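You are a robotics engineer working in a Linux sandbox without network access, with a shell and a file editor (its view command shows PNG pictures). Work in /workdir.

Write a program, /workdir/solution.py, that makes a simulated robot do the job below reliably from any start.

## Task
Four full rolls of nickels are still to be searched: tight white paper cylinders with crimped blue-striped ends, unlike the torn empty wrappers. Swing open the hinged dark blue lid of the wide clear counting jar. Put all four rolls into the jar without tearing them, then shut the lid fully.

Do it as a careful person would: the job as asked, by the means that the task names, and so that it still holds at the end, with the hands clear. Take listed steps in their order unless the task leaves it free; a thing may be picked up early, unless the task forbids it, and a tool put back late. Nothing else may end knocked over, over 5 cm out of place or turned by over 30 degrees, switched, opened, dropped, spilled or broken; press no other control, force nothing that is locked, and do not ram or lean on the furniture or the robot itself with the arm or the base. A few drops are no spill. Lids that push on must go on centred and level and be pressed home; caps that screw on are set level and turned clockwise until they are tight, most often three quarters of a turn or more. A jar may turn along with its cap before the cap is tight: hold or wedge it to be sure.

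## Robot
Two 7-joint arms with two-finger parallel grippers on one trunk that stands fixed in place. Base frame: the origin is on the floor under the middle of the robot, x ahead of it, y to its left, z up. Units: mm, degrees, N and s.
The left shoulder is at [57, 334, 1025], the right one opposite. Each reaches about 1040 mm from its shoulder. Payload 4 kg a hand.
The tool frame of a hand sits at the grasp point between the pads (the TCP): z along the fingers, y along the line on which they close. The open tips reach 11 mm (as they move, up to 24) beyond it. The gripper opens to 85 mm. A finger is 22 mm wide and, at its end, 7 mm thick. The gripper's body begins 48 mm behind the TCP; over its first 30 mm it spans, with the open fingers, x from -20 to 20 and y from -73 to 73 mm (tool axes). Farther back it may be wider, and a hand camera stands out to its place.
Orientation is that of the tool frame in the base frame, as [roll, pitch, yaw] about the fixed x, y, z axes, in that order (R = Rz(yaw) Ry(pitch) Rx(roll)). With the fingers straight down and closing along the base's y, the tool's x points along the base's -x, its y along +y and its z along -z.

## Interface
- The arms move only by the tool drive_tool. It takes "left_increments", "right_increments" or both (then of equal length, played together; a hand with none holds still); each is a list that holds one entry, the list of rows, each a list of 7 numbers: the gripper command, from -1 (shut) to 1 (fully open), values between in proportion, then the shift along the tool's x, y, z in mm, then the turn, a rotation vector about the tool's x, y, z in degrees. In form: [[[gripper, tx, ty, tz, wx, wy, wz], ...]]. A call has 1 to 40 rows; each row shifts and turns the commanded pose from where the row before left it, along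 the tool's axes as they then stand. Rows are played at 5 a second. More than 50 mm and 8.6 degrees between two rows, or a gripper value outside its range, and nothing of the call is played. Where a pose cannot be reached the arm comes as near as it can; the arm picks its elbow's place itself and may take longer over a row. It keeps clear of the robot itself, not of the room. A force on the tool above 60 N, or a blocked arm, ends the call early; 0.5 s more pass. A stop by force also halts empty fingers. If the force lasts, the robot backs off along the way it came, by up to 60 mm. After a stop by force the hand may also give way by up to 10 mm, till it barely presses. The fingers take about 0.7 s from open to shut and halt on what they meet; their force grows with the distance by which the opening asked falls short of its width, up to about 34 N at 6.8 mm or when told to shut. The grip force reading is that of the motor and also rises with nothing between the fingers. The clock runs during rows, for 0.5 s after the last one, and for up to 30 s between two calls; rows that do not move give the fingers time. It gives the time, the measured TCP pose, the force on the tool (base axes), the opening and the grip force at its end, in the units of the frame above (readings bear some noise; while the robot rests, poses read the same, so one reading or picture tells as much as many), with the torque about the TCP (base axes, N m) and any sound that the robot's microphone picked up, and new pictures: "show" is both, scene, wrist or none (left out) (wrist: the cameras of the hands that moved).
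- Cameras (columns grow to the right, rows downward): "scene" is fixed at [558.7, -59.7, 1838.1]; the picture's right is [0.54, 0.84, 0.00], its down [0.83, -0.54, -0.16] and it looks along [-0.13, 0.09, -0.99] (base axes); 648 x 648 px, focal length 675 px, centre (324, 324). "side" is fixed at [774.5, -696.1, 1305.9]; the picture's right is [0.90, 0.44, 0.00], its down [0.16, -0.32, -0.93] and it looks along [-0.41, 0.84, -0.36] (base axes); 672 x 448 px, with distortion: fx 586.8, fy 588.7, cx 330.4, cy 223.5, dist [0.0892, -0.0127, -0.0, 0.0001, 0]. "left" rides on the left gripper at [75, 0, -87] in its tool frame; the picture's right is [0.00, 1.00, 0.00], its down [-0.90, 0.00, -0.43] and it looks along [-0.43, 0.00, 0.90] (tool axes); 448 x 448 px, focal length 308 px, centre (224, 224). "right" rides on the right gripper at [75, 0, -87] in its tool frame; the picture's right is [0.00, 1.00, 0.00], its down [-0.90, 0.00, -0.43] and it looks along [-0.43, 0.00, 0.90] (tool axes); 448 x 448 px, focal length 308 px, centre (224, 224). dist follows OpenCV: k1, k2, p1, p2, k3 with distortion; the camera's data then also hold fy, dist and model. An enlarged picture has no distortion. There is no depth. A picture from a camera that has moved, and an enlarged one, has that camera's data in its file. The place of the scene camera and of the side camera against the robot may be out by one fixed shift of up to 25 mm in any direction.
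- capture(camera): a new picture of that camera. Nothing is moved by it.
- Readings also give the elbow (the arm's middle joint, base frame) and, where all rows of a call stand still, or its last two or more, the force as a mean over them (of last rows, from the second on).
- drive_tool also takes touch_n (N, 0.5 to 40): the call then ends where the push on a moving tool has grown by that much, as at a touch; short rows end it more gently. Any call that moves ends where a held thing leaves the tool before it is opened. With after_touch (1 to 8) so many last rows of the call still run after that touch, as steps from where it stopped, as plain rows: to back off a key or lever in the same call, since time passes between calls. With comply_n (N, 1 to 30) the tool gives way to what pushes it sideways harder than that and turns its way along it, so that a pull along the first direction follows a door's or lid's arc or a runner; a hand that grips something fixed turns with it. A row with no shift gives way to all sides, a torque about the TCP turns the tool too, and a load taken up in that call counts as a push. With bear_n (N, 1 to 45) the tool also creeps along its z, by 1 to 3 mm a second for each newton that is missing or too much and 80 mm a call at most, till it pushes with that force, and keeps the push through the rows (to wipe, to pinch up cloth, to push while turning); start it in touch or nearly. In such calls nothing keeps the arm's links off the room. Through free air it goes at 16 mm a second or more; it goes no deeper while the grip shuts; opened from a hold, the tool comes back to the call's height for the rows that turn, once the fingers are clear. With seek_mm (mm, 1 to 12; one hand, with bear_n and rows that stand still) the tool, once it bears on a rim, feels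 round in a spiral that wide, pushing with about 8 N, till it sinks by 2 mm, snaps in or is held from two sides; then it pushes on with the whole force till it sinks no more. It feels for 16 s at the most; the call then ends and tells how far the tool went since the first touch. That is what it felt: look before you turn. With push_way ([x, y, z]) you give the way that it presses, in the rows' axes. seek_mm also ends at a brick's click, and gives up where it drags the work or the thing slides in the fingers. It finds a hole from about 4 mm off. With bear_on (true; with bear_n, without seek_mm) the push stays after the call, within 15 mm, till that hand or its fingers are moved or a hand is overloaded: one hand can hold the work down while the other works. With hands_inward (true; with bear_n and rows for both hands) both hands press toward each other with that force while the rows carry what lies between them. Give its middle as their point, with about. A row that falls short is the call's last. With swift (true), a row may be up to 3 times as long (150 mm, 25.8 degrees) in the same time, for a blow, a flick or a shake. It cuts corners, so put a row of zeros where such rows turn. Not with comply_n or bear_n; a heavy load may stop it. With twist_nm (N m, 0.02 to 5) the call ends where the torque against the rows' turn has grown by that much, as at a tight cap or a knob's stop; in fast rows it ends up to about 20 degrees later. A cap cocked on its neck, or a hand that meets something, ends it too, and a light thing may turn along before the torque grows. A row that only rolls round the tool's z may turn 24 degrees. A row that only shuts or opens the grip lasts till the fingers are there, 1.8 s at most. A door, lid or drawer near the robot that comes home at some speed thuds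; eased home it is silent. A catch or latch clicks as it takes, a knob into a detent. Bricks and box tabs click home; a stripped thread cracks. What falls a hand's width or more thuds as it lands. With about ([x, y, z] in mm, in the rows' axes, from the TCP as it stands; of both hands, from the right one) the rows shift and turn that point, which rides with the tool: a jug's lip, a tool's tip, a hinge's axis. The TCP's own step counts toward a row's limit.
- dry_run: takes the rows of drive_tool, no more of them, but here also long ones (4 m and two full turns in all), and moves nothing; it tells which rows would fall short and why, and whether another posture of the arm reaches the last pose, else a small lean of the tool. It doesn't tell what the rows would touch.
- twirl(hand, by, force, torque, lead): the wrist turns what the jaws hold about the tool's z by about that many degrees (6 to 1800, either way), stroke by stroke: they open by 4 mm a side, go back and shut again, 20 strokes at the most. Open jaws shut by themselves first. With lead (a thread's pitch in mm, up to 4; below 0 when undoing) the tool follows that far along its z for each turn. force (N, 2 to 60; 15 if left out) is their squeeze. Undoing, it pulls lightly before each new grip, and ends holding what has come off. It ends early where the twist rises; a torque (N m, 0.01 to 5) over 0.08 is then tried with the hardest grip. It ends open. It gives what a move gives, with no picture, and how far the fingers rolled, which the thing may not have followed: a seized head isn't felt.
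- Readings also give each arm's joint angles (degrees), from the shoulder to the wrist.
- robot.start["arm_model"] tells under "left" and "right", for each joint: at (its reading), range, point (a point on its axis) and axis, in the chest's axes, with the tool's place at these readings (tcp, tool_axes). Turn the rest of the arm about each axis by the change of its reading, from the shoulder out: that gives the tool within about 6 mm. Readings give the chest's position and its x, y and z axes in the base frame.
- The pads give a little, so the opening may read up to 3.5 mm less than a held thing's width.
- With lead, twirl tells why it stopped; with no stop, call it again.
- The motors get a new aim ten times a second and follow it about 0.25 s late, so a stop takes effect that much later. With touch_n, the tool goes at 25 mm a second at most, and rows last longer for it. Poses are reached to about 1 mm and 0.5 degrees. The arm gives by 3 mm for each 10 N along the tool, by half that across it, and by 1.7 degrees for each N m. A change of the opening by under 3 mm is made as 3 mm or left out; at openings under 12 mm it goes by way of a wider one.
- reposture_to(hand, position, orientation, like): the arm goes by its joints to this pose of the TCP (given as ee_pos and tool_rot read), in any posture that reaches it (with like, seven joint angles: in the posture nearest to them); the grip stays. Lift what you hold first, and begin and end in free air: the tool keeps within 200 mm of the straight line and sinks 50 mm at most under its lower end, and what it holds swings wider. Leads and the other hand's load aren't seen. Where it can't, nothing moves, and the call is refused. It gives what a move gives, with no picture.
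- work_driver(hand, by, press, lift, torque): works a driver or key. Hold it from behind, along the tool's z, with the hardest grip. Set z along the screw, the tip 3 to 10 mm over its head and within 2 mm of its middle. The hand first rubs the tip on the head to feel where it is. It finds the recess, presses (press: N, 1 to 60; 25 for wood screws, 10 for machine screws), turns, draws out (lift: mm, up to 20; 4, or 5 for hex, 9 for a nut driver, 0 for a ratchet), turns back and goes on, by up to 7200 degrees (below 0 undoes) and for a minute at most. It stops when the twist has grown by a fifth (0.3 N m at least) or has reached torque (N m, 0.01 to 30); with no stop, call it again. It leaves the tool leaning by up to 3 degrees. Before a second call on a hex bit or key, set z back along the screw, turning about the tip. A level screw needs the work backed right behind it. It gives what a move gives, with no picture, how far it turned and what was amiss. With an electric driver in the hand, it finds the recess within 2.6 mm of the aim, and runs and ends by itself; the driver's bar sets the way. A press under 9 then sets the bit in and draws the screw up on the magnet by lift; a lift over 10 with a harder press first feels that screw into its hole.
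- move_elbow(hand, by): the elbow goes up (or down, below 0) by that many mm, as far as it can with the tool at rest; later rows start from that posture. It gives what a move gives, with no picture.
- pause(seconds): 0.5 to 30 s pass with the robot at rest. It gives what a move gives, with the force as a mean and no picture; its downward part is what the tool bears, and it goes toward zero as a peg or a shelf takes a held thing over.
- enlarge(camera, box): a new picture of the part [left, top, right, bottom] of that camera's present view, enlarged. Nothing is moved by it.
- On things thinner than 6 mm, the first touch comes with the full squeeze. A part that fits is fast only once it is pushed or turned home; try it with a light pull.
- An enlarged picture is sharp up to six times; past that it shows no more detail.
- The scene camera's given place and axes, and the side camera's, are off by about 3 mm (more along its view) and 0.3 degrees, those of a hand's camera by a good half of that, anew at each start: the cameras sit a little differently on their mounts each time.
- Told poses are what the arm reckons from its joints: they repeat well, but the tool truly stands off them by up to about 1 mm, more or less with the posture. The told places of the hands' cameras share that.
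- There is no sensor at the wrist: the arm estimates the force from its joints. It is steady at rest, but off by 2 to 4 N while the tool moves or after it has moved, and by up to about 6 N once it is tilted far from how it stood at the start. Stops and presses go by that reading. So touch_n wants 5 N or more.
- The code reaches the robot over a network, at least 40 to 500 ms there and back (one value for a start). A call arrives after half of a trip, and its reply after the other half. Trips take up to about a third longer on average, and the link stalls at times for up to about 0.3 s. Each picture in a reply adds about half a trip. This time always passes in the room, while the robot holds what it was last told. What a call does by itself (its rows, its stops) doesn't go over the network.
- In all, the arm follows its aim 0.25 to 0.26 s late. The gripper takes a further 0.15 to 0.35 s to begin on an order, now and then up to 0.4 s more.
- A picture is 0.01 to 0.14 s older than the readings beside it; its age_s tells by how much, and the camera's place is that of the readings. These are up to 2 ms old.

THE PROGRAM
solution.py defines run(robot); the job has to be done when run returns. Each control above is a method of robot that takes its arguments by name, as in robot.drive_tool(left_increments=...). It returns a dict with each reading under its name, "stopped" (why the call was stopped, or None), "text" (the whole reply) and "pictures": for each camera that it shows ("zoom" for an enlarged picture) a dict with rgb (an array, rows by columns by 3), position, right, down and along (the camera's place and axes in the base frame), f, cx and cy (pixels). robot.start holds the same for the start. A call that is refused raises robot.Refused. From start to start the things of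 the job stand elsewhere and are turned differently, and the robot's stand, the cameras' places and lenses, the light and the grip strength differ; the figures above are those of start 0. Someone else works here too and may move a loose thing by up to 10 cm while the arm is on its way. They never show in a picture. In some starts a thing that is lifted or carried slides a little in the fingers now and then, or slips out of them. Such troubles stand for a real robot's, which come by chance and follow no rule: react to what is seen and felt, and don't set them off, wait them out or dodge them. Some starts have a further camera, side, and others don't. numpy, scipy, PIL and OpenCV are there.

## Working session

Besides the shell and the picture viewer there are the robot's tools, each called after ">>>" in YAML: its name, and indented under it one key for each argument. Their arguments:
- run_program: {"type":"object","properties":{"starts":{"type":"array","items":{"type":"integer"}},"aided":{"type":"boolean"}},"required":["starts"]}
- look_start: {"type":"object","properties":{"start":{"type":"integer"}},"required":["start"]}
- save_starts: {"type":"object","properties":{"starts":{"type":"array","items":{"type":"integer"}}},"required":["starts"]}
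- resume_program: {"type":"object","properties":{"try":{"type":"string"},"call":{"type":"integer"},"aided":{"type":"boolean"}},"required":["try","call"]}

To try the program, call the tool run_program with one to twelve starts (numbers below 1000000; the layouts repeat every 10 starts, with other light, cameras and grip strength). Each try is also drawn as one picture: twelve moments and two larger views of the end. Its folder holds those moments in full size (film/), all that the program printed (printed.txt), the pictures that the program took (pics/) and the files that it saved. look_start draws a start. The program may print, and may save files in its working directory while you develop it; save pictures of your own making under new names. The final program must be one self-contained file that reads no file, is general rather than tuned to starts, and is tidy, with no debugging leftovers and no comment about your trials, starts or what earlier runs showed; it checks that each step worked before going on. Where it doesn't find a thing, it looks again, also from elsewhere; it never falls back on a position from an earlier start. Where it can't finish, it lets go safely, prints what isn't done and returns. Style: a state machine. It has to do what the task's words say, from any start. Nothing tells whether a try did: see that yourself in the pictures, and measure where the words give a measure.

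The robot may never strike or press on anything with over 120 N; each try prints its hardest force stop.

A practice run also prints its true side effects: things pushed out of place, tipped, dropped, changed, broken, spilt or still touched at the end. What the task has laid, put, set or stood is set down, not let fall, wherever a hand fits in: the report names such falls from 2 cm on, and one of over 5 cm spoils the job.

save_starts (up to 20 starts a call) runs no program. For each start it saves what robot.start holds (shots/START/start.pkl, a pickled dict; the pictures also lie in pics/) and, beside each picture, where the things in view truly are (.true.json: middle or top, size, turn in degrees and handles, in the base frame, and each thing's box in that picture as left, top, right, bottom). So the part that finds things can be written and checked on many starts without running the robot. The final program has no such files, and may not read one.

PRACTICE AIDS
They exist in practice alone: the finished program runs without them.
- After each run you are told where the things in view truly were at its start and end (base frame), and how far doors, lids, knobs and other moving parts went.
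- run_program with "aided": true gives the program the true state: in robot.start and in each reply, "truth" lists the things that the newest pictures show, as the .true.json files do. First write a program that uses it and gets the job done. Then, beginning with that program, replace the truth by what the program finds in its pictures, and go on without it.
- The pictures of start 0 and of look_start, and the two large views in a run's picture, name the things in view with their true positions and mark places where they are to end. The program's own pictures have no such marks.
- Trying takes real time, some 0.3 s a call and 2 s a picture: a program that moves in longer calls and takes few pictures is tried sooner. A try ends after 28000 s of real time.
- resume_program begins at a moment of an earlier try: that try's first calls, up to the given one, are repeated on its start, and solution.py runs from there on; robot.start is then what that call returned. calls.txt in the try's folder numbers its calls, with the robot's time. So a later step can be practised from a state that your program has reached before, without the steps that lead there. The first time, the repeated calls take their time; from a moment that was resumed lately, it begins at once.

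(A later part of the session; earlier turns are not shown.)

```bash
cd /workdir; cat > summ.py <<'E'
import json,pickle,glob,sys
for s in range(20):
    th={}
    for f in glob.glob(f'shots/{s}/pics/*.true.json'):
        for t in json.load(open(f))['things']:
            th[(t['name'],tuple(t['centre']))]=t
    st=pickle.load(open(f'shots/{s}/start.pkl','rb'))
    print('==',s,list(st['pictures']),'L',st['left_ee_pos'],st['left_tool_rot'],'R',st['right_ee_pos'],st['right_tool_rot'],st['chest position'], st['chest axes'][0])
    for c in st['pictures']:
        p=st['pictures'][c]
        if c in('scene','side'): print('   ',c,p['position'],p['along'],p['f'],p['rgb'].shape, p.get('dist'))
    for k in sorted(th):
        t=dict(th[k]); t.pop('box',None)
        if 'crimped' in k[0]: continue
        print('    ',t)
E
python3 summ.py | cut -c1-260 | head -130
```

```text
== 0 ['scene', 'right', 'left', 'side'] L [402.0, 222.6, 1125.9] [179.9, 0.0, 179.9] R [332.1, -176.7, 1215.0] [-180.0, 0.0, -180.0] [0.0, 0.0, 1024.9] [1.0, -0.0002, 0.0]
    scene [ 558.7  -59.7 1838.1] [-0.1334  0.0865 -0.9873] 674.9 (648, 648, 3) None
    side [ 774.5 -696.1 1305.9] [-0.4131  0.8362 -0.3607] 586.8 (448, 672, 3) [ 0.0892 -0.0127 -0.      0.0001  0.    ]
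     {'name': 'counting jar', 'centre': [448.0, -128.0, 825.0], 'size': [110.0, 107.0, 130.0], 'yaw': -95.0, 'tilt': 0, 'foot_top_z': [760.0, 890.0]}
     {'name': 'counting jar lid', 'centre': [447.0, -128.0, 897.0], 'handles': [[381.0, -123.0, 899.0]], 'moves': 'turns', 'axis': [0.08, 1.0, 0.0], 'pivot': [506.0, -133.0, 893.0], 'now': -0.0, 'shut_open': [0.0, 110.0]}
     {'name': 'jar reset button', 'centre': [478.0, -131.0, 904.0], 'moves': 'slides', 'axis': [0.0, 0.0, -1.0], 'now': -0.0, 'shut_open': [0.0, 2.0]}
     {'name': 'nickel roll', 'centre': [580.0, 80.0, 800.0], 'size': [23.0, 23.0, 79.0], 'yaw': -90.0, 'tilt': 0, 'foot_top_z': [760.0, 839.0]}
     {'name': 'nickel roll', 'centre': [580.0, 200.0, 800.0], 'size': [23.0, 23.0, 79.0], 'yaw': -90.0, 'tilt': 0, 'foot_top_z': [760.0, 839.0]}
     {'name': 'nickel roll', 'centre': [710.0, 81.0, 774.0], 'size': [23.0, 23.0, 79.0], 'yaw': -90.0, 'tilt': 90, 'foot_top_z': [762.0, 786.0]}
     {'name': 'nickel roll', 'centre': [715.0, 191.0, 774.0], 'size': [23.0, 23.0, 79.0], 'yaw': -90.0, 'tilt': 90, 'foot_top_z': [762.0, 785.0]}
== 1 ['scene', 'right', 'left', 'side'] L [447.4, 104.3, 1125.8] [179.9, 0.0, 179.9] R [381.1, -257.4, 1149.7] [-179.9, 0.1, 180.0] [-0.0, 0.2, 1025.0] [1.0, 0.0, 0.0]
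    scene [ 507.5  -20.9 1807. ] [-0.1158 -0.0251 -0.9929] 687.8 (648, 648, 3) None
    side [ 766.4  647.  1163.2] [-0.4058 -0.8781 -0.2535] 480.3 (448, 672, 3) [ 0.0892 -0.0127 -0.      0.0001  0.    ]
     {'name': 'counting jar', 'centre': [444.0, -138.0, 825.0], 'size': [110.0, 107.0, 130.0], 'yaw': -162.0, 'tilt': 0, 'foot_top_z': [760.0, 890.0]}
     {'name': 'counting jar lid', 'centre': [444.0, -137.0, 897.0], 'handles': [[423.0, -74.0, 899.0]], 'moves': 'turns', 'axis': [0.95, 0.31, 0.0], 'pivot': [462.0, -193.0, 893.0], 'now': -0.0, 'shut_open': [0.0, 110.0]}
     {'name': 'jar reset button', 'centre': [453.0, -166.0, 904.0], 'moves': 'slides', 'axis': [0.0, 0.0, -1.0], 'now': -0.0, 'shut_open': [0.0, 2.0]}
     {'name': 'nickel roll', 'centre': [530.0, -20.0, 800.0], 'size': [23.0, 23.0, 79.0], 'yaw': -90.0, 'tilt': 0, 'foot_top_z': [760.0, 839.0]}
     {'name': 'nickel roll', 'centre': [530.0, 100.0, 800.0], 'size': [23.0, 23.0, 79.0], 'yaw': -90.0, 'tilt': 0, 'foot_top_z': [760.0, 839.0]}
     {'name': 'nickel roll', 'centre': [660.0, -19.0, 774.0], 'size': [23.0, 23.0, 79.0], 'yaw': -90.0, 'tilt': 90, 'foot_top_z': [762.0, 786.0]}
     {'name': 'nickel roll', 'centre': [665.0, 91.0, 774.0], 'size': [23.0, 23.0, 79.0], 'yaw': -90.0, 'tilt': 90, 'foot_top_z': [762.0, 785.0]}
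== 2 ['scene', 'right', 'left', 'side'] L [444.4, 117.7, 1126.4] [180.0, 0.0, 179.9] R [312.6, -209.3, 1206.8] [180.0, 0.0, -180.0] [-0.2, 0.1, 1024.9] [1.0, -0.0002, 0.0]
    scene [ 678.8 -246.9 1768.8] [-0.2616  0.2454 -0.9335] 719.8 (648, 648, 3) None
    side [1202.6 -239.7 1295.8] [-0.8841  0.2426 -0.3993] 509.0 (448, 672, 3) [ 0.0892 -0.0127 -0.      0.0001  0.    ]
     {'name': 'counting jar', 'centre': [456.0, -255.0, 825.0], 'size': [110.0, 107.0, 130.0], 'yaw': 79.0, 'tilt': 0, 'foot_top_z': [760.0, 890.0]}
     {'name': 'counting jar lid', 'centre': [457.0, -255.0, 897.0], 'handles': [[522.0, -268.0, 899.0]], 'moves': 'turns', 'axis': [-0.19, -0.98, 0.0], 'pivot': [399.0, -244.0, 893.0], 'now': -0.0, 'shut_open': [0.0, 110.0]}
     {'name': 'jar reset button', 'centre': [426.0, -250.0, 904.0], 'moves': 'slides', 'axis': [0.0, 0.0, -1.0], 'now': -0.0, 'shut_open': [0.0, 2.0]}
     {'name': 'nickel roll', 'centre': [530.0, 30.0, 800.0], 'size': [23.0, 23.0, 79.0], 'yaw': -90.0, 'tilt': 0, 'foot_top_z': [760.0, 839.0]}
     {'name': 'nickel roll', 'centre': [530.0, 150.0, 800.0], 'size': [23.0, 23.0, 79.0], 'yaw': -90.0, 'tilt': 0, 'foot_top_z': [760.0, 839.0]}
     {'name': 'nickel roll', 'centre': [660.0, 31.0, 774.0], 'size': [23.0, 23.0, 79.0], 'yaw': -90.0, 'tilt': 90, 'foot_top_z': [762.0, 786.0]}
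     {'name': 'nickel roll', 'centre': [665.0, 141.0, 774.0], 'size': [23.0, 23.0, 79.0], 'yaw': -90.0, 'tilt': 90, 'foot_top_z': [762.0, 785.0]}
== 3 ['scene', 'right', 'left', 'side'] L [351.8, 132.8, 1189.7] [-180.0, 0.0, -180.0] R [437.5, -139.2, 1126.2] [180.0, 0.0, 179.9] [-0.3, -0.0, 1024.9] [1.0, 0.0, 0.0]
    scene [ 489.9  176.1 1766.5] [-0.1251 -0.2556 -0.9586] 799.5 (648, 648, 3) None
    side [1129.3 -207.  1228.7] [-0.8854  0.2897 -0.3636] 520.8 (448, 672, 3) [ 0.0892 -0.0127 -0.      0.0001  0.    ]
     {'name': 'coin tray', 'centre': [645.0, -270.0, 773.0], 'size': [130.0, 100.0, 26.0], 'yaw': -90.0, 'tilt': 0, 'foot_top_z': [760.0, 786.0]}
     {'name': 'counting jar', 'centre': [408.0, -87.0, 825.0], 'size': [110.0, 107.0, 130.0], 'yaw': 6.0, 'tilt': 0, 'foot_top_z': [760.0, 890.0]}
     {'name': 'counting jar lid', 'centre': [408.0, -88.0, 897.0], 'handles': [[415.0, -154.0, 899.0]], 'moves': 'turns', 'axis': [-0.99, -0.11, 0.0], 'pivot': [402.0, -29.0, 893.0], 'now': -0.0, 'shut_open': [0.0, 110.0]}
     {'name': 'jar reset button', 'centre': [405.0, -57.0, 904.0], 'moves': 'slides', 'axis': [0.0, 0.0, -1.0], 'now': -0.0, 'shut_open': [0.0, 2.0]}
     {'name': 'nickel', 'centre': [630.0, -294.0, 765.0], 'size': [21.0, 21.0, 2.0], 'yaw': 10.0, 'tilt': 0, 'foot_top_z': [764.0, 766.0]}
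     {'name': 'nickel', 'centre': [630.0, -267.0, 765.0], 'size': [21.0, 21.0, 2.0], 'yaw': -40.0, 'tilt': 0, 'foot_top_z': [764.0, 766.0]}
     {'name': 'nickel', 'centre': [630.0, -240.0, 765.0], 'size': [21.0, 21.0, 2.0], 'yaw': -90.0, 'tilt': 0, 'foot_top_z': [764.0, 766.0]}
     {'name': 'nickel', 'centre': [658.0, -240.0, 765.0], 'size': [21.0, 21.0, 2.0], 'yaw': 60.0, 'tilt': 0, 'foot_top_z': [764.0, 766.0]}
     {'name': 'nickel roll', 'centre': [480.0, 30.0, 800.0], 'size': [23.0, 23.0, 79.0], 'yaw': -90.0, 'tilt': 0, 'foot_top_z': [760.0, 839.0]}
     {'name': 'nickel roll', 'centre': [480.0, 150.0, 800.0], 'size': [23.0, 23.0, 79.0], 'yaw': -90.0, 'tilt': 0, 'foot_top_z': [760.0, 839.0]}
     {'name': 'nickel roll', 'centre': [610.0, 31.0, 774.0], 'size': [23.0, 23.0, 79.0], 'yaw': -90.0, 'tilt': 90, 'foot_top_z': [762.0, 786.0]}
     {'name': 'nickel roll', 'centre': [615.0, 141.0, 774.0], 'size': [23.0, 23.0, 79.0], 'yaw': -90.0, 'tilt': 90, 'foot_top_z': [762.0, 785.0]}
== 4 ['scene', 'right', 'left', 'side'] L [371.6, 59.3, 1154.8] [-180.0, 0.0, -180.0] R [366.2, -277.6, 1155.3] [-180.0, 0.1, 180.0] [-0.2, -0.0, 1024.9] [1.0, -0.0002, 0.0]
    scene [ 576.8  -99.9 1807.1] [-0.2109  0.0026 -0.9775] 762.8 (648, 648, 3) None
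    side [ 681.7 -837.9 1192.7] [-0.3423  0.9156 -0.2112] 586.8 (448, 672, 3) [ 0.0892 -0.0127 -0.      0.0001  0.    ]
     {'name': 'counting jar', 'centre': [455.0, -235.0, 825.0], 'size': [110.0, 107.0, 130.0], 'yaw': -33.0, 'tilt': 0, 'foot_top_z': [760.0, 890.0]}
     {'name': 'counting jar lid', 'centre': [454.0, -236.0, 897.0], 'handles': [[418.0, -291.0, 899.0]], 'moves': 'turns', 'axis': [-0.84, 0.54, 0.0], 'pivot': [487.0, -186.0, 893.0], 'now': -0.0, 'shut_open': [0.0, 110.0]}
     {'name': 'jar reset button', 'centre': [471.0, -210.0, 904.0], 'moves': 'slides', 'axis': [0.0, 0.0, -1.0], 'now': -0.0, 'shut_open': [0.0, 2.0]}
     {'name': 'nickel roll', 'centre': [530.0, -20.0, 800.0], 'size': [23.0, 23.0, 79.0], 'yaw': -90.0, 'tilt': 0, 'foot_top_z': [760.0, 839.0]}
     {'name': 'nickel roll', 'centre': [530.0, 100.0, 800.0], 'size': [23.0, 23.0, 79.0], 'yaw': -90.0, 'tilt': 0, 'foot_top_z': [760.0, 839.0]}
     {'name': 'nickel roll', 'centre': [660.0, -19.0, 774.0], 'size': [23.0, 23.0, 79.0], 'yaw': -90.0, 'tilt': 90, 'foot_top_z': [762.0, 786.0]}
     {'name': 'nickel roll', 'centre': [665.0, 91.0, 774.0], 'size': [23.0, 23.0, 79.0], 'yaw': -90.0, 'tilt': 90, 'foot_top_z': [762.0, 785.0]}
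== 5 ['scene', 'right', 'left', 'side'] L [324.6, 189.9, 1206.5] [-180.0, 0.0, 179.9] R [429.8, -163.7, 1125.4] [-180.0, -0.1, 180.0] [0.3, 0.2, 1024.8] [1.0, -0.0002, 0.0]
    scene [ 470.3  -75.5 1787.3] [-0.0075  0.1198 -0.9928] 716.5 (648, 648, 3) None
    side [1237.    30.1 1272.8] [-0.9143 -0.02   -0.4046] 443.1 (448, 672, 3) [ 0.0892 -0.0127 -0.      0.0001  0.    ]
     {'name': 'counting jar', 'centre': [487.0, -32.0, 825.0], 'size': [110.0, 107.0, 130.0], 'yaw': 165.0, 'tilt': 0, 'foot_top_z': [760.0, 890.0]}
     {'name': 'counting jar lid', 'centre': [487.0, -31.0, 897.0], 'handles': [[504.0, 33.0, 899.0]], 'moves': 'turns', 'axis': [0.97, -0.25, 0.0], 'pivot': [472.0, -88.0, 893.0], 'now': -0.0, 'shut_open': [0.0, 110.0]}
     {'name': 'jar reset button', 'centre': [479.0, -61.0, 904.0], 'moves': 'slides', 'axis': [0.0, 0.0, -1.0], 'now': -0.0, 'shut_open': [0.0, 2.0]}
     {'name': 'nickel roll', 'centre': [580.0, 30.0, 800.0], 'size': [23.0, 23.0, 79.0], 'yaw': -90.0, 'tilt': 0, 'foot_top_z': [760.0, 839.0]}
     {'name': 'nickel roll', 'centre': [580.0, 150.0, 800.0], 'size': [23.0, 23.0, 79.0], 'yaw': -90.0, 'tilt': 0, 'foot_top_z': [760.0, 839.0]}
     {'name': 'nickel roll', 'centre': [710.0, 31.0, 774.0], 'size': [23.0, 23.0, 79.0], 'yaw': -90.0, 'tilt': 90, 'foot_top_z': [762.0, 786.0]}
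     {'name': 'nickel roll', 'centre': [715.0, 141.0, 774.0], 'size': [23.0, 23.0, 79.0], 'yaw': -90.0, 'tilt': 90, 'foot_top_z': [762.0, 785.0]}
== 6 ['scene', 'right', 'left', 'side'] L [365.2, 86.4, 1190.8] [180.0, 0.1, 179.9] R [397.2, -231.1, 1125.7] [179.9, 0.1, -179.9] [-0.0, 0.1, 1024.8] [1.0, -0.0002, 0.0]
    scene [ 616.9 -294.  1731. ] [-0.1482  0.3281 -0.9329] 792.2 (648, 648, 3) None
    side [ 706.7  615.7 1280.1] [-0.3427 -0.849  -0.4021] 454.1 (448, 672, 3) [ 0.0892 -0.0127 -0.      0.0001  0.    ]
     {'name': 'counting jar', 'centre': [520.0, -187.0, 825.0], 'size': [110.0, 107.0, 130.0], 'yaw': 130.0, 'tilt': 0, 'foot_top_z': [760.0, 890.0]}
     {'name': 'counting jar lid', 'centre': [521.0, -186.0, 897.0], 'handles': [[572.0, -144.0, 899.0]], 'moves': 'turns', 'axis': [0.64, -0.77, 0.0], 'pivot': [475.0, -224.0, 893.0], 'now': -0.0, 'shut_open': [0.0, 110.0]}
     {'name': 'jar reset button', 'centre': [497.0, -206.0, 904.0], 'moves': 'slides', 'axis': [0.0, 0.0, -1.0], 'now': -0.0, 'shut_open': [0.0, 2.0]}
     {'name': 'nickel roll', 'centre': [530.0, -20.0, 800.0], 'size': [23.0, 23.0, 79.0], 'yaw': -90.0, 'tilt': 0, 'foot_top_z': [760.0, 839.0]}
     {'name': 'nickel roll', 'centre': [530.0, 100.0, 800.0], 'size': [23.0, 23.0, 79.0], 'yaw': -90.0, 'tilt': 0, 'foot_top_z': [760.0, 839.0]}
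     {'name': 'nickel roll', 'centre': [660.0, -19.0, 774.0], 'size': [23.0, 23.0, 79.0], 'yaw': -90.0, 'tilt': 90, 'foot_top_z': [762.0, 786.0]}
     {'name': 'nickel roll', 'centre': [665.0, 91.0, 774.0], 'size': [23.0, 23.0, 79.0], 'yaw': -90.0, 'tilt': 90, 'foot_top_z': [762.0, 785.0]}
== 7 ['scene', 'right', 'left', 'side'] L [346.0, 147.2, 1205.2] [-180.0, 0.1, 180.0] R [341.2, -157.1, 1185.4] [-179.9, 0.1, -179.9] [-0.0, 0.0, 1024.8] [1.0, -0.0002, 0.0]
    scene [ 603.   -18.8 1780.4] [-0.1762  0.0148 -0.9843] 793.8 (648, 648, 3) None
    side [ 794.4  659.  1315.8] [-0.3782 -0.814  -0.4408] 462.5 (448, 672, 3) [ 0.0892 -0.0127 -0.      0.0001  0.    ]
     {'name': 'counting jar', 'centre': [507.0, -67.0, 825.0], 'size': [110.0, 107.0, 130.0], 'yaw': 118.0, 'tilt': 0, 'foot_top_z': [760.0, 890.0]}
     {'name': 'counting jar lid', 'centre': [508.0, -67.0, 897.0], 'handles': [[566.0, -36.0, 899.0]], 'moves': 'turns', 'axis': [0.46, -0.89, 0.0], 'pivot': [456.0, -94.0, 893.0], 'now': -0.0, 'shut_open': [0.0, 110.0]}
     {'name': 'jar reset button', 'centre': [480.0, -81.0, 904.0], 'moves': 'slides', 'axis': [0.0, 0.0, -1.0], 'now': -0.0, 'shut_open': [0.0, 2.0]}
     {'name': 'nickel roll', 'centre': [580.0, 30.0, 800.0], 'size': [23.0, 23.0, 79.0], 'yaw': -90.0, 'tilt': 0, 'foot_top_z': [760.0, 839.0]}
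     {'name': 'nickel roll', 'centre': [580.0, 150.0, 800.0], 'size': [23.0, 23.0, 79.0], 'yaw': -90.0, 'tilt': 0, 'foot_top_z': [760.0, 839.0]}
     {'name': 'nickel roll', 'centre': [710.0, 31.0, 774.0], 'size': [23.0, 23.0, 79.0], 'yaw': -90.0, 'tilt': 90, 'foot_top_z': [762.0, 786.0]}
     {'name': 'nickel roll', 'centre': [715.0, 141.0, 774.0], 'size': [23.0, 23.0, 79.0], 'yaw': -90.0, 'tilt': 90, 'foot_top_z': [762.0, 785.0]}
== 8 ['scene', 'right', 'left', 'side'] L [450.4, 91.2, 1126.6] [180.0, 0.1, 179.5] R [340.0, -160.7, 1205.0] [-179.9, 0.0, 180.0] [-0.0, 0.0, 1024.7] [1.0, -0.0002, 0.0]
    scene [ 602.9  207.9 1741.4] [-0.2041 -0.2778 -0.9387] 731.3 (648, 648, 3) None
    side [ 820.7 -752.2 1224.7] [-0.4254  0.8651 -0.2658] 578.3 (448, 672, 3) [ 0.0892 -0.0127 -0.      0.0001  0.    ]
     {'name': 'counting jar', 'centre': [536.0, -218.0, 825.0], 'size': [110.0, 107.0, 130.0], 'yaw': 173.0, 'tilt': 0, 'foot_top_z': [760.0, 890.0]}
     {'name': 'counting jar lid', 'centre': [536.0, -217.0, 897.0], 'handles': [[544.0, -152.0, 899.0]], 'moves': 'turns', 'axis': [0.99, -0.11, 0.0], 'pivot': [529.0, -276.0, 893.0], 'now': -0.0, 'shut_open': [0.0, 110.0]}
     {'name': 'jar reset button', 'centre': [533.0, -248.0, 904.0], 'moves': 'slides', 'axis': [0.0, 0.0, -1.0], 'now': -0.0, 'shut_open': [0.0, 2.0]}
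     {'name': 'nickel roll', 'centre': [530.0, 30.0, 800.0], 'size': [23.0, 23.0, 79.0], 'yaw': -90.0, 'tilt': 0, 'foot_top_z': [760.0, 839.0]}
     {'name': 'nickel roll', 'centre': [530.0, 150.0, 800.0], 'size': [23.0, 23.0, 79.0], 'yaw': -90.0, 'tilt': 0, 'foot_top_z': [760.0, 839.0]}
     {'name': 'nickel roll', 'centre': [660.0, 31.0, 774.0], 'size': [23.0, 23.0, 79.0], 'yaw': -90.0, 'tilt': 90, 'foot_top_z': [762.0, 786.0]}
     {'name': 'nickel roll', 'centre': [665.0, 141.0, 774.0], 'size': [23.0, 23.0, 79.0], 'yaw': -90.0, 'tilt': 90, 'foot_top_z': [762.0, 785.0]}
== 9 ['scene', 'right', 'left', 'side'] L [342.3, 156.6, 1213.7] [180.0, 0.0, -180.0] R [364.2, -94.1, 1185.9] [-180.0, 0.0, -180.0] [-0.0, -0.0, 1024.7] [1.0, 0.0, 0.0]
    scene [ 595.6  -53.4 1769.5] [-0.2024  0.1639 -0.9655] 787.7 (648, 648, 3) None
    side [ 581.3  805.1 1204.4] [-0.1399 -0.9494 -0.2811] 511.0 (448, 672, 3) [ 0.0892 -0.0127 -0.      0.0001  0.    ]
     {'name': 'counting jar', 'centre': [488.0, -19.0, 825.0], 'size': [110.0, 107.0, 130.0], 'yaw': -146.0, 'tilt': 0, 'foot_top_z': [760.0, 890.0]}
     {'name': 'counting jar lid', 'centre': [487.0, -18.0, 897.0], 'handles': [[451.0, 37.0, 899.0]], 'moves': 'turns', 'axis': [0.83, 0.55, 0.0], 'pivot': [520.0, -67.0, 893.0], 'now': -0.0, 'shut_open': [0.0, 110.0]}
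     {'name': 'jar reset button', 'centre': [505.0, -44.0, 904.0], 'moves': 'slides', 'axis': [0.0, 0.0, -1.0], 'now': -0.0, 'shut_open': [0.0, 2.0]}
     {'name': 'nickel roll', 'centre': [530.0, 80.0, 800.0], 'size': [23.0, 23.0, 79.0], 'yaw': -90.0, 'tilt': 0, 'foot_top_z': [760.0, 839.0]}
     {'name': 'nickel roll', 'centre': [530.0, 200.0, 800.0], 'size': [23.0, 23.0, 79.0], 'yaw': -90.0, 'tilt': 0, 'foot_top_z': [760.0, 839.0]}
     {'name': 'nickel roll', 'centre': [660.0, 81.0, 774.0], 'size': [23.0, 23.0, 79.0], 'yaw': -90.0, 'tilt': 90, 'foot_top_z': [762.0, 786.0]}
     {'name': 'nickel roll', 'centre': [665.0, 191.0, 774.0], 'size': [23.0, 23.0, 79.0], 'yaw': -90.0, 'tilt': 90, 'foot_top_z': [762.0, 785.0]}
== 10 ['scene', 'right', 'left', 'side'] L [337.3, 165.4, 1216.4] [-179.8, 0.1, 179.9] R [415.9, -196.5, 1161.4] [-180.0, 0.0, 180.0] [0.2, -0.0, 1024.9] [1.0, -0.0002, 0.0]
    scene [   4.8 -182.1 2104.1] [ 0.3519  0.1682 -0.9208] 890.2 (648, 648, 3) None
    side [ 324.3  780.9 1328.5] [ 0.1658 -0.9052 -0.3914] 551.2 (448, 672, 3) [ 0.0892 -0.0127 -0.      0.0001  0.    ]
     {'name': 'counting jar', 'centre': [448.0, -128.0, 825.0], 'size': [110.0, 107.0, 130.0], 'yaw': -95.0, 'tilt': 0, 'foot_top_z': [760.0, 890.0]}
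     {'name': 'counting jar lid', 'centre': [447.0, -128.0, 897.0], 'handles': [[381.0, -123.0, 899.0]], 'moves': 'turns', 'axis': [0.08, 1.0, 0.0], 'pivot': [506.0, -133.0, 893.0], 'now': -0.0, 'shut_open': [0.0, 110.0]}
     {'name': 'jar reset button', 'centre': [478.0, -131.0, 904.0], 'moves': 'slides', 'axis': [0.0, 0.0, -1.0], 'now': -0.0, 'shut_open': [0.0, 2.0]}
     {'name': 'nickel roll', 'centre': [580.0, 80.0, 800.0], 'size': [23.0, 23.0, 79.0], 'yaw': -90.0, 'tilt': 0, 'foot_top_z': [760.0, 839.0]}
     {'name': 'nickel roll', 'centre': [580.0, 200.0, 800.0], 'size': [23.0, 23.0, 79.0], 'yaw': -90.0, 'tilt': 0, 'foot_top_z': [760.0, 839.0]}
     {'name': 'nickel roll', 'centre': [710.0, 81.0, 774.0], 'size': [23.0, 23.0, 79.0], 'yaw': -90.0, 'tilt': 90, 'foot_top_z': [762.0, 786.0]}
     {'name': 'nickel roll', 'centre': [715.0, 191.0, 774.0], 'size': [23.0, 23.0, 79.0], 'yaw': -90.0, 'tilt': 90, 'foot_top_z': [762.0, 785.0]}
== 11 ['scene', 'right', 'left', 'side'] L [360.8, 106.7, 1167.3] [180.0, 0.0, 180.0] R [407.9, -212.5, 1126.6] [179.9, 0.1, 180.0] [0.0, -0.0, 1024.8] [1.0, 0.0, 0.0]
    scene [ 593.4 -126.  1785.3] [-0.2015  0.1381 -0.9697] 844.6 (648, 648, 3) None
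    side [ 890.7  523.3 1325.4] [-0.5625 -0.6831 -0.4657] 438.0 (448, 672, 3) [ 0.0892 -0.0127 -0.      0.0001  0.    ]
     {'name': 'counting jar', 'centre': [444.0, -138.0, 825.0], 'size': [110.0, 107.0, 130.0], 'yaw': -162.0, 'tilt': 0, 'foot_top_z': [760.0, 890.0]}
     {'name': 'counting jar lid', 'centre': [444.0, -137.0, 897.0], 'handles': [[423.0, -74.0, 899.0]], 'moves': 'turns', 'axis': [0.95, 0.31, 0.0], 'pivot': [462.0, -193.0, 893.0], 'now': -0.0, 'shut_open': [0.0, 110.0]}
     {'name': 'jar reset button', 'centre': [453.0, -166.0, 904.0], 'moves': 'slides', 'axis': [0.0, 0.0, -1.0], 'now': -0.0, 'shut_open': [0.0, 2.0]}
     {'name': 'nickel roll', 'centre': [530.0, -20.0, 800.0], 'size': [23.0, 23.0, 79.0], 'yaw': -90.0, 'tilt': 0, 'foot_top_z': [760.0, 839.0]}
     {'name': 'nickel roll', 'centre': [530.0, 100.0, 800.0], 'size': [23.0, 23.0, 79.0], 'yaw': -90.0, 'tilt': 0, 'foot_top_z': [760.0, 839.0]}
     {'name': 'nickel roll', 'centre': [660.0, -19.0, 774.0], 'size': [23.0, 23.0, 79.0], 'yaw': -90.0, 'tilt': 90, 'foot_top_z': [762.0, 786.0]}
     {'name': 'nickel roll', 'centre': [665.0, 91.0, 774.0], 'size': [23.0, 23.0, 79.0], 'yaw': -90.0, 'tilt': 90, 'foot_top_z': [762.0, 785.0]}
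== 12 ['scene', 'right', 'left', 'side'] L [371.4, 58.4, 1166.9] [-180.0, 0.0, 179.9] R [383.6, -253.7, 1194.0] [180.0, 0.1, 180.0] [0.0, -0.1, 1024.8] [1.0, -0.0002, 0.0]
    scene [ 579.   175.1 1771. ] [-0.2092 -0.276  -0.9381] 640.3 (648, 648, 3) None
    side [1066.8 -977.6 1408.2] [-0.5244  0.7747 -0.3534] 586.8 (448, 672, 3) [ 0.0892 -0.0127 -0.      0.0001  0.    ]
     {'name': 'counting jar', 'centre': [456.0, -255.0, 825.0], 'size': [110.0, 107.0, 130.0], 'yaw': 79.0, 'tilt': 0, 'foot_top_z': [760.0, 890.0]}
     {'name': 'counting jar lid', 'centre': [457.0, -255.0, 897.0], 'handles': [[522.0, -268.0, 899.0]], 'moves': 'turns', 'axis': [-0.19, -0.98, 0.0], 'pivot': [399.0, -244.0, 893.0], 'now': -0.0, 'shut_open': [0.0, 110.0]}
```

```bash
cd /workdir; mkdir -p v; cat > mont.py <<'E'
import pickle,cv2,numpy as np
def L(s): return pickle.load(open(f'shots/{s}/start.pkl','rb'))
for name,rng in (('a',range(0,6)),('b',range(6,12))):
    ims=[L(s)['pictures']['scene']['rgb'] for s in rng]
    ims=[cv2.resize(i,(648,648)) for i in ims]
    m=np.vstack([np.hstack(ims[:3]),np.hstack(ims[3:])])
    cv2.imwrite(f'v/scene_{name}.png',m[:,:,::-1])
E
python3 mont.py
```

```text
(no output)
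```

View /workdir/v/scene_a.png

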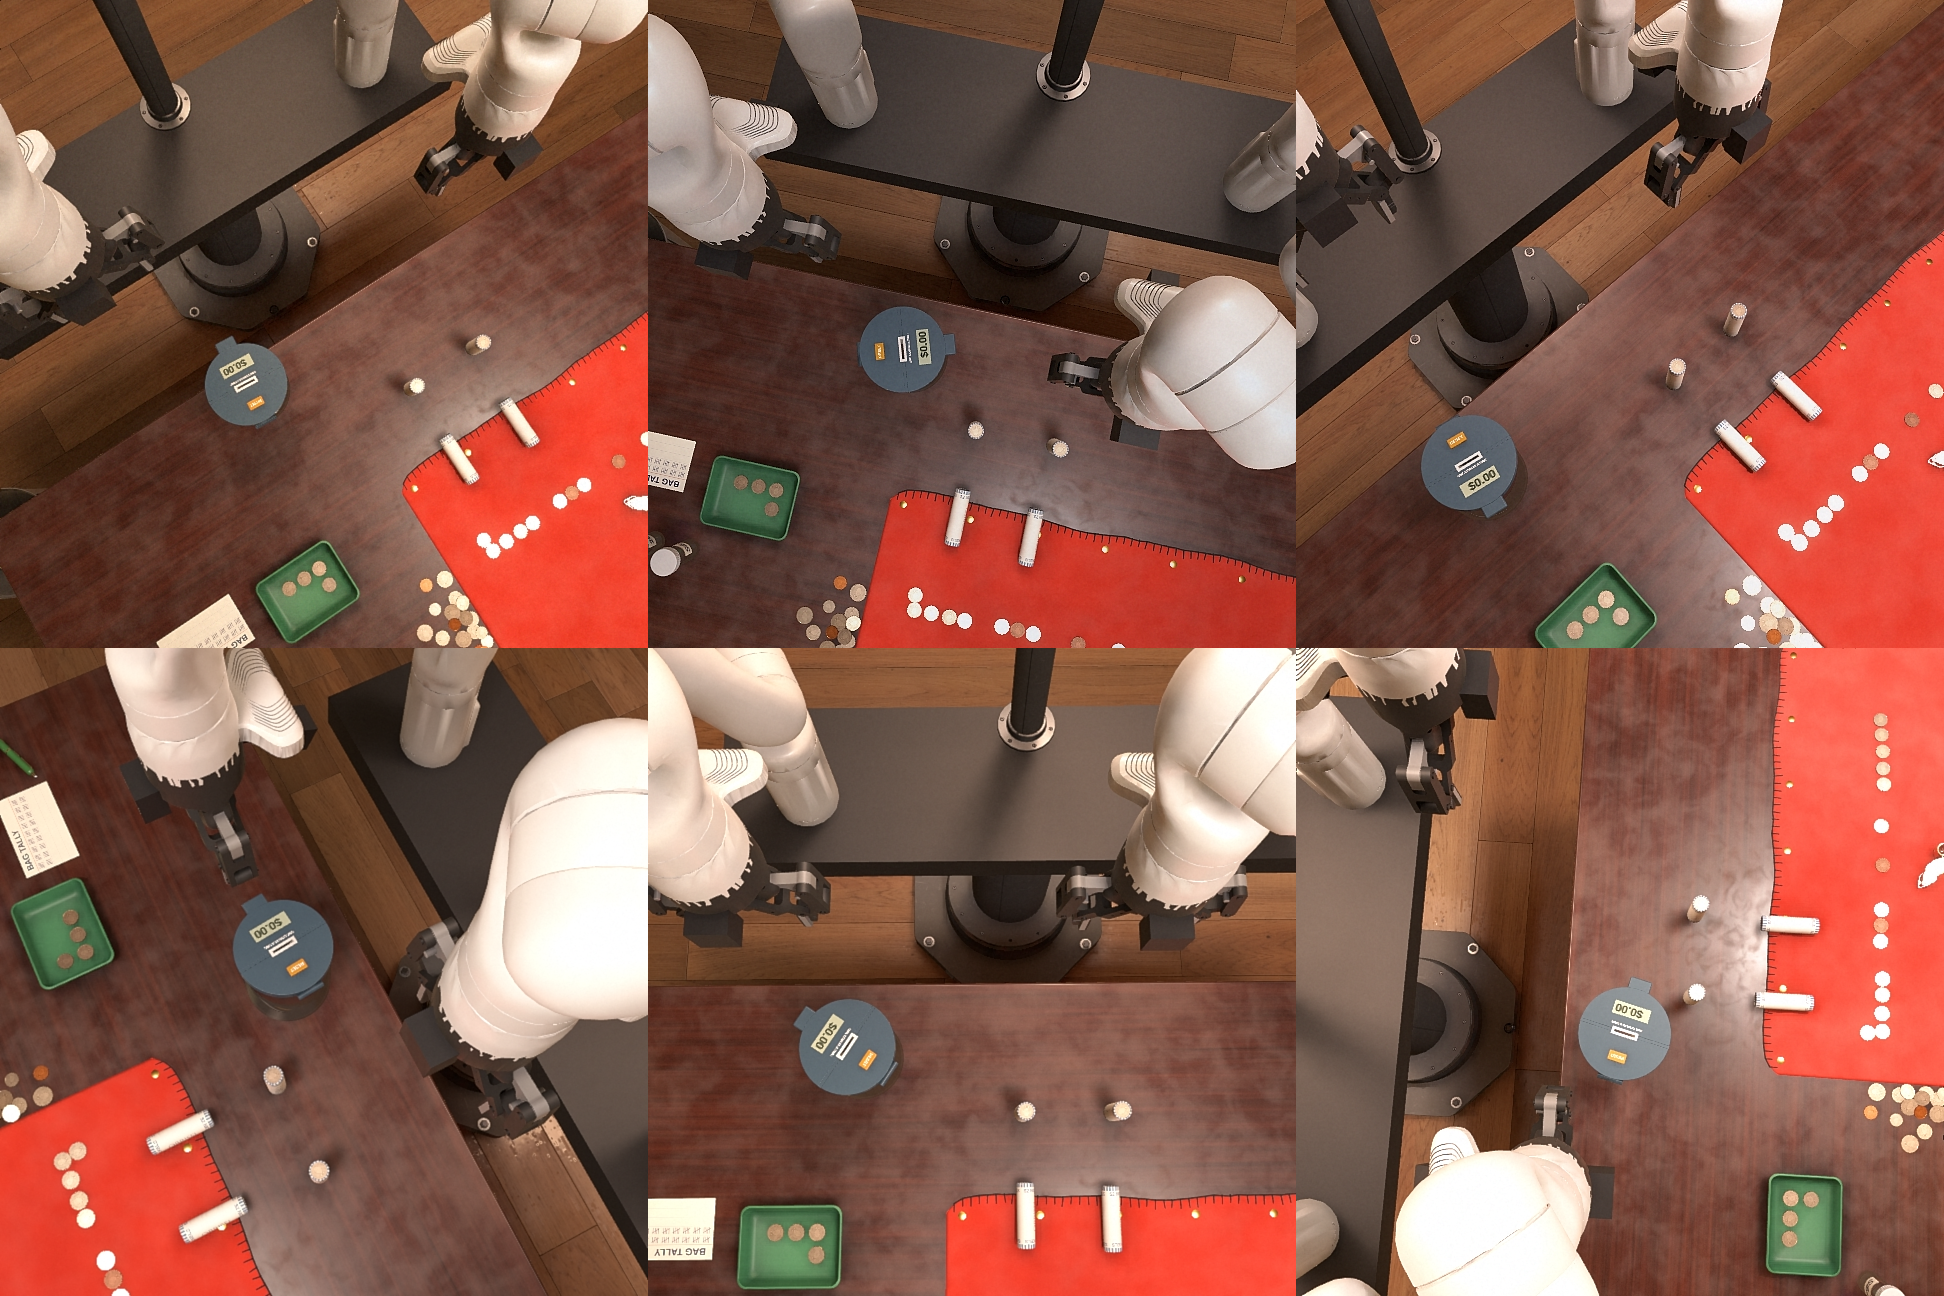

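View /workdir/v/scene_b.png

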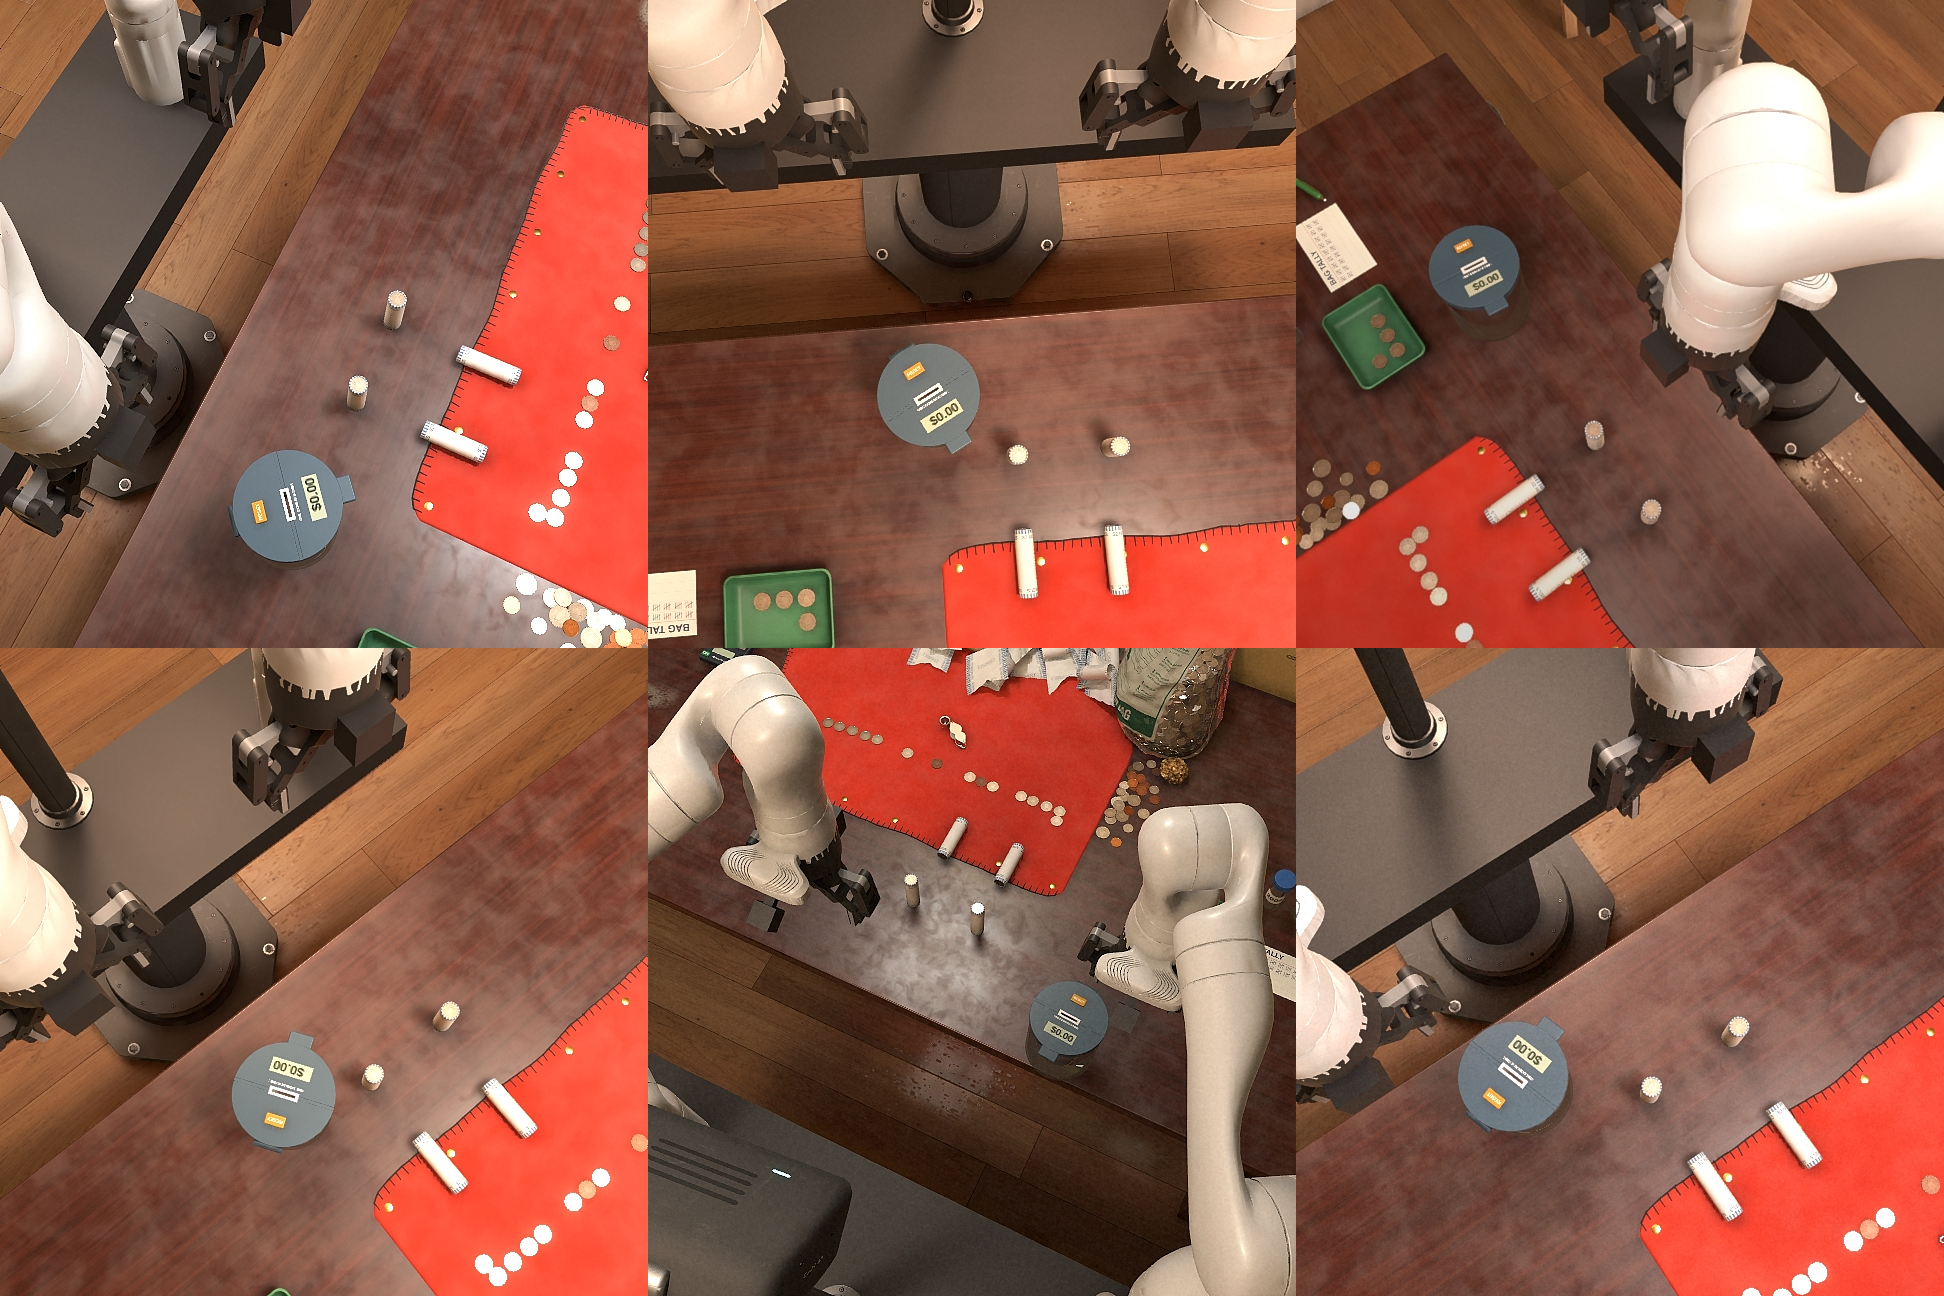

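```bash
cd /workdir; cat > mont.py <<'E'
import pickle,cv2,numpy as np
def L(s): return pickle.load(open(f'shots/{s}/start.pkl','rb'))
ims=[L(s)['pictures']['side']['rgb'] for s in (1,2,3,4,5,9)]
m=np.vstack([np.hstack(ims[:3]),np.hstack(ims[3:])])
cv2.imwrite(f'v/side_a.png',m[:,:,::-1])
E
python3 mont.py; python3 summ.py | grep -E "^==|scene|side" | cut -c1-170 | tail -24
cat > solution.py <<'E'
import numpy as np, cv2
def run(robot):
    s=robot.start
    print(s.keys())
    tr=s['truth']
    print(tr)
    jar=[t for t in tr if t['name']=='counting jar'][0]
    for cam in ('scene','side'):
        p=s['pictures'][cam]
        d=np.array(jar['centre'])+[0,0,15]-p['position']
        u=p['cx']+p['f']*d@p['right']/(d@p['along']); v=p['cy']+p['f']*d@p['down']/(d@p['along'])
        h=p['f']*100/(d@p['along'])
        r=robot.enlarge(camera=cam,box=[int(u-h),int(v-h),int(u+h),int(min(v+h,p['rgb'].shape[0]))])
        print(r['text'])
        z=r['pictures']['zoom']
        print({k:(v if k!='rgb' else v.shape) for k,v in z.items()})
E
```

```text
== 12 ['scene', 'right', 'left', 'side'] L [371.4, 58.4, 1166.9] [-180.0, 0.0, 179.9] R [383.6, -253.7, 1194.0] [180.0, 0.1, 180.0] [0.0, -0.1, 1024.8] [1.0, -0.0002, 0.0
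    scene [ 579.   175.1 1771. ] [-0.2092 -0.276  -0.9381] 640.3 (648, 648, 3) None
    side [1066.8 -977.6 1408.2] [-0.5244  0.7747 -0.3534] 586.8 (448, 672, 3) [ 0.0892 -0.0127 -0.      0.0001  0.    ]
== 13 ['scene', 'right', 'left', 'side'] L [435.8, 147.7, 1126.2] [180.0, 0.0, 180.0] R [352.1, -132.2, 1207.2] [180.0, 0.0, -180.0] [-0.2, 0.1, 1024.6] [1.0, -0.0002, 0.
    scene [ 550.2 -242.8 1738.2] [-0.2121  0.2997 -0.9301] 690.7 (648, 648, 3) None
    side [1111.4  200.6 1285.7] [-0.8703 -0.2435 -0.428 ] 431.0 (448, 672, 3) [ 0.0892 -0.0127 -0.      0.0001  0.    ]
== 14 ['scene', 'right', 'left', 'side'] L [456.2, 56.8, 1205.0] [180.0, 0.0, -180.0] R [396.9, -231.6, 1175.5] [179.9, 0.1, -180.0] [0.1, 0.1, 1024.7] [1.0, -0.0002, 0.0
    scene [ 675.3  -39.  2143.7] [-0.2081 -0.0689 -0.9757] 890.2 (648, 648, 3) None
    side [ 815.1 -729.1 1328.9] [-0.4818  0.7719 -0.4147] 586.8 (448, 672, 3) [ 0.0892 -0.0127 -0.      0.0001  0.    ]
== 15 ['scene', 'right', 'left', 'side'] L [424.6, 176.9, 1155.2] [180.0, 0.0, -179.9] R [360.5, -108.3, 1211.2] [-180.0, 0.0, 179.9] [0.0, -0.1, 1024.8] [1.0, 0.0, 0.0]
    scene [ 566.    93.8 1781.9] [-0.1317 -0.0786 -0.9882] 690.6 (648, 648, 3) None
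    side [ 752.6 -669.6 1233. ] [-0.3358  0.8955 -0.2921] 551.9 (448, 672, 3) [ 0.0892 -0.0127 -0.      0.0001  0.    ]
== 16 ['scene', 'right', 'left', 'side'] L [452.5, 81.3, 1125.9] [180.0, 0.0, -180.0] R [404.7, -217.5, 1126.8] [-180.0, 0.1, 179.9] [-0.0, -0.0, 1024.9] [1.0, -0.0002, 0
    scene [ 774.7  -60.8 1721.7] [-0.3976 -0.0047 -0.9176] 762.0 (648, 648, 3) None
    side [1117.6  295.6 1264.1] [-0.804  -0.4382 -0.4019] 432.5 (448, 672, 3) [ 0.0892 -0.0127 -0.      0.0001  0.    ]
== 17 ['scene', 'right', 'left', 'side'] L [427.3, 168.2, 1125.9] [-179.9, -0.1, 179.9] R [421.3, -184.2, 1125.8] [-179.8, 0.0, -179.9] [-0.2, 0.1, 1025.0] [1.0, 0.0, 0.0
    scene [ 591.   -21.9 1785.4] [-0.1296  0.0646 -0.9895] 890.2 (648, 648, 3) None
    side [ 995.6  535.3 1298. ] [-0.6243 -0.6448 -0.4409] 433.6 (448, 672, 3) [ 0.0892 -0.0127 -0.      0.0001  0.    ]
== 18 ['scene', 'right', 'left', 'side'] L [349.4, 140.1, 1166.7] [-180.0, 0.0, 180.0] R [404.7, -218.3, 1156.9] [179.9, 0.0, 179.9] [0.1, -0.1, 1024.8] [1.0, -0.0002, 0.
    scene [ 348.2  -36.  1784.8] [ 0.1216  0.003  -0.9926] 766.7 (648, 648, 3) None
    side [1132.1 -488.8 1202.5] [-0.7854  0.5649 -0.2531] 539.6 (448, 672, 3) [ 0.0892 -0.0127 -0.      0.0001  0.    ]
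== 19 ['scene', 'right', 'left', 'side'] L [414.0, 200.1, 1149.3] [180.0, -0.1, -179.9] R [356.6, -119.4, 1212.8] [180.0, 0.0, -180.0] [-0.0, -0.1, 1024.7] [1.0, -0.0002,
    scene [ 652.1   -2.  1768.2] [-0.2792  0.059  -0.9584] 797.1 (648, 648, 3) None
    side [ 774.9 -630.6 1249.7] [-0.3948  0.8669 -0.3044] 573.6 (448, 672, 3) [ 0.0892 -0.0127 -0.      0.0001  0.    ]
```

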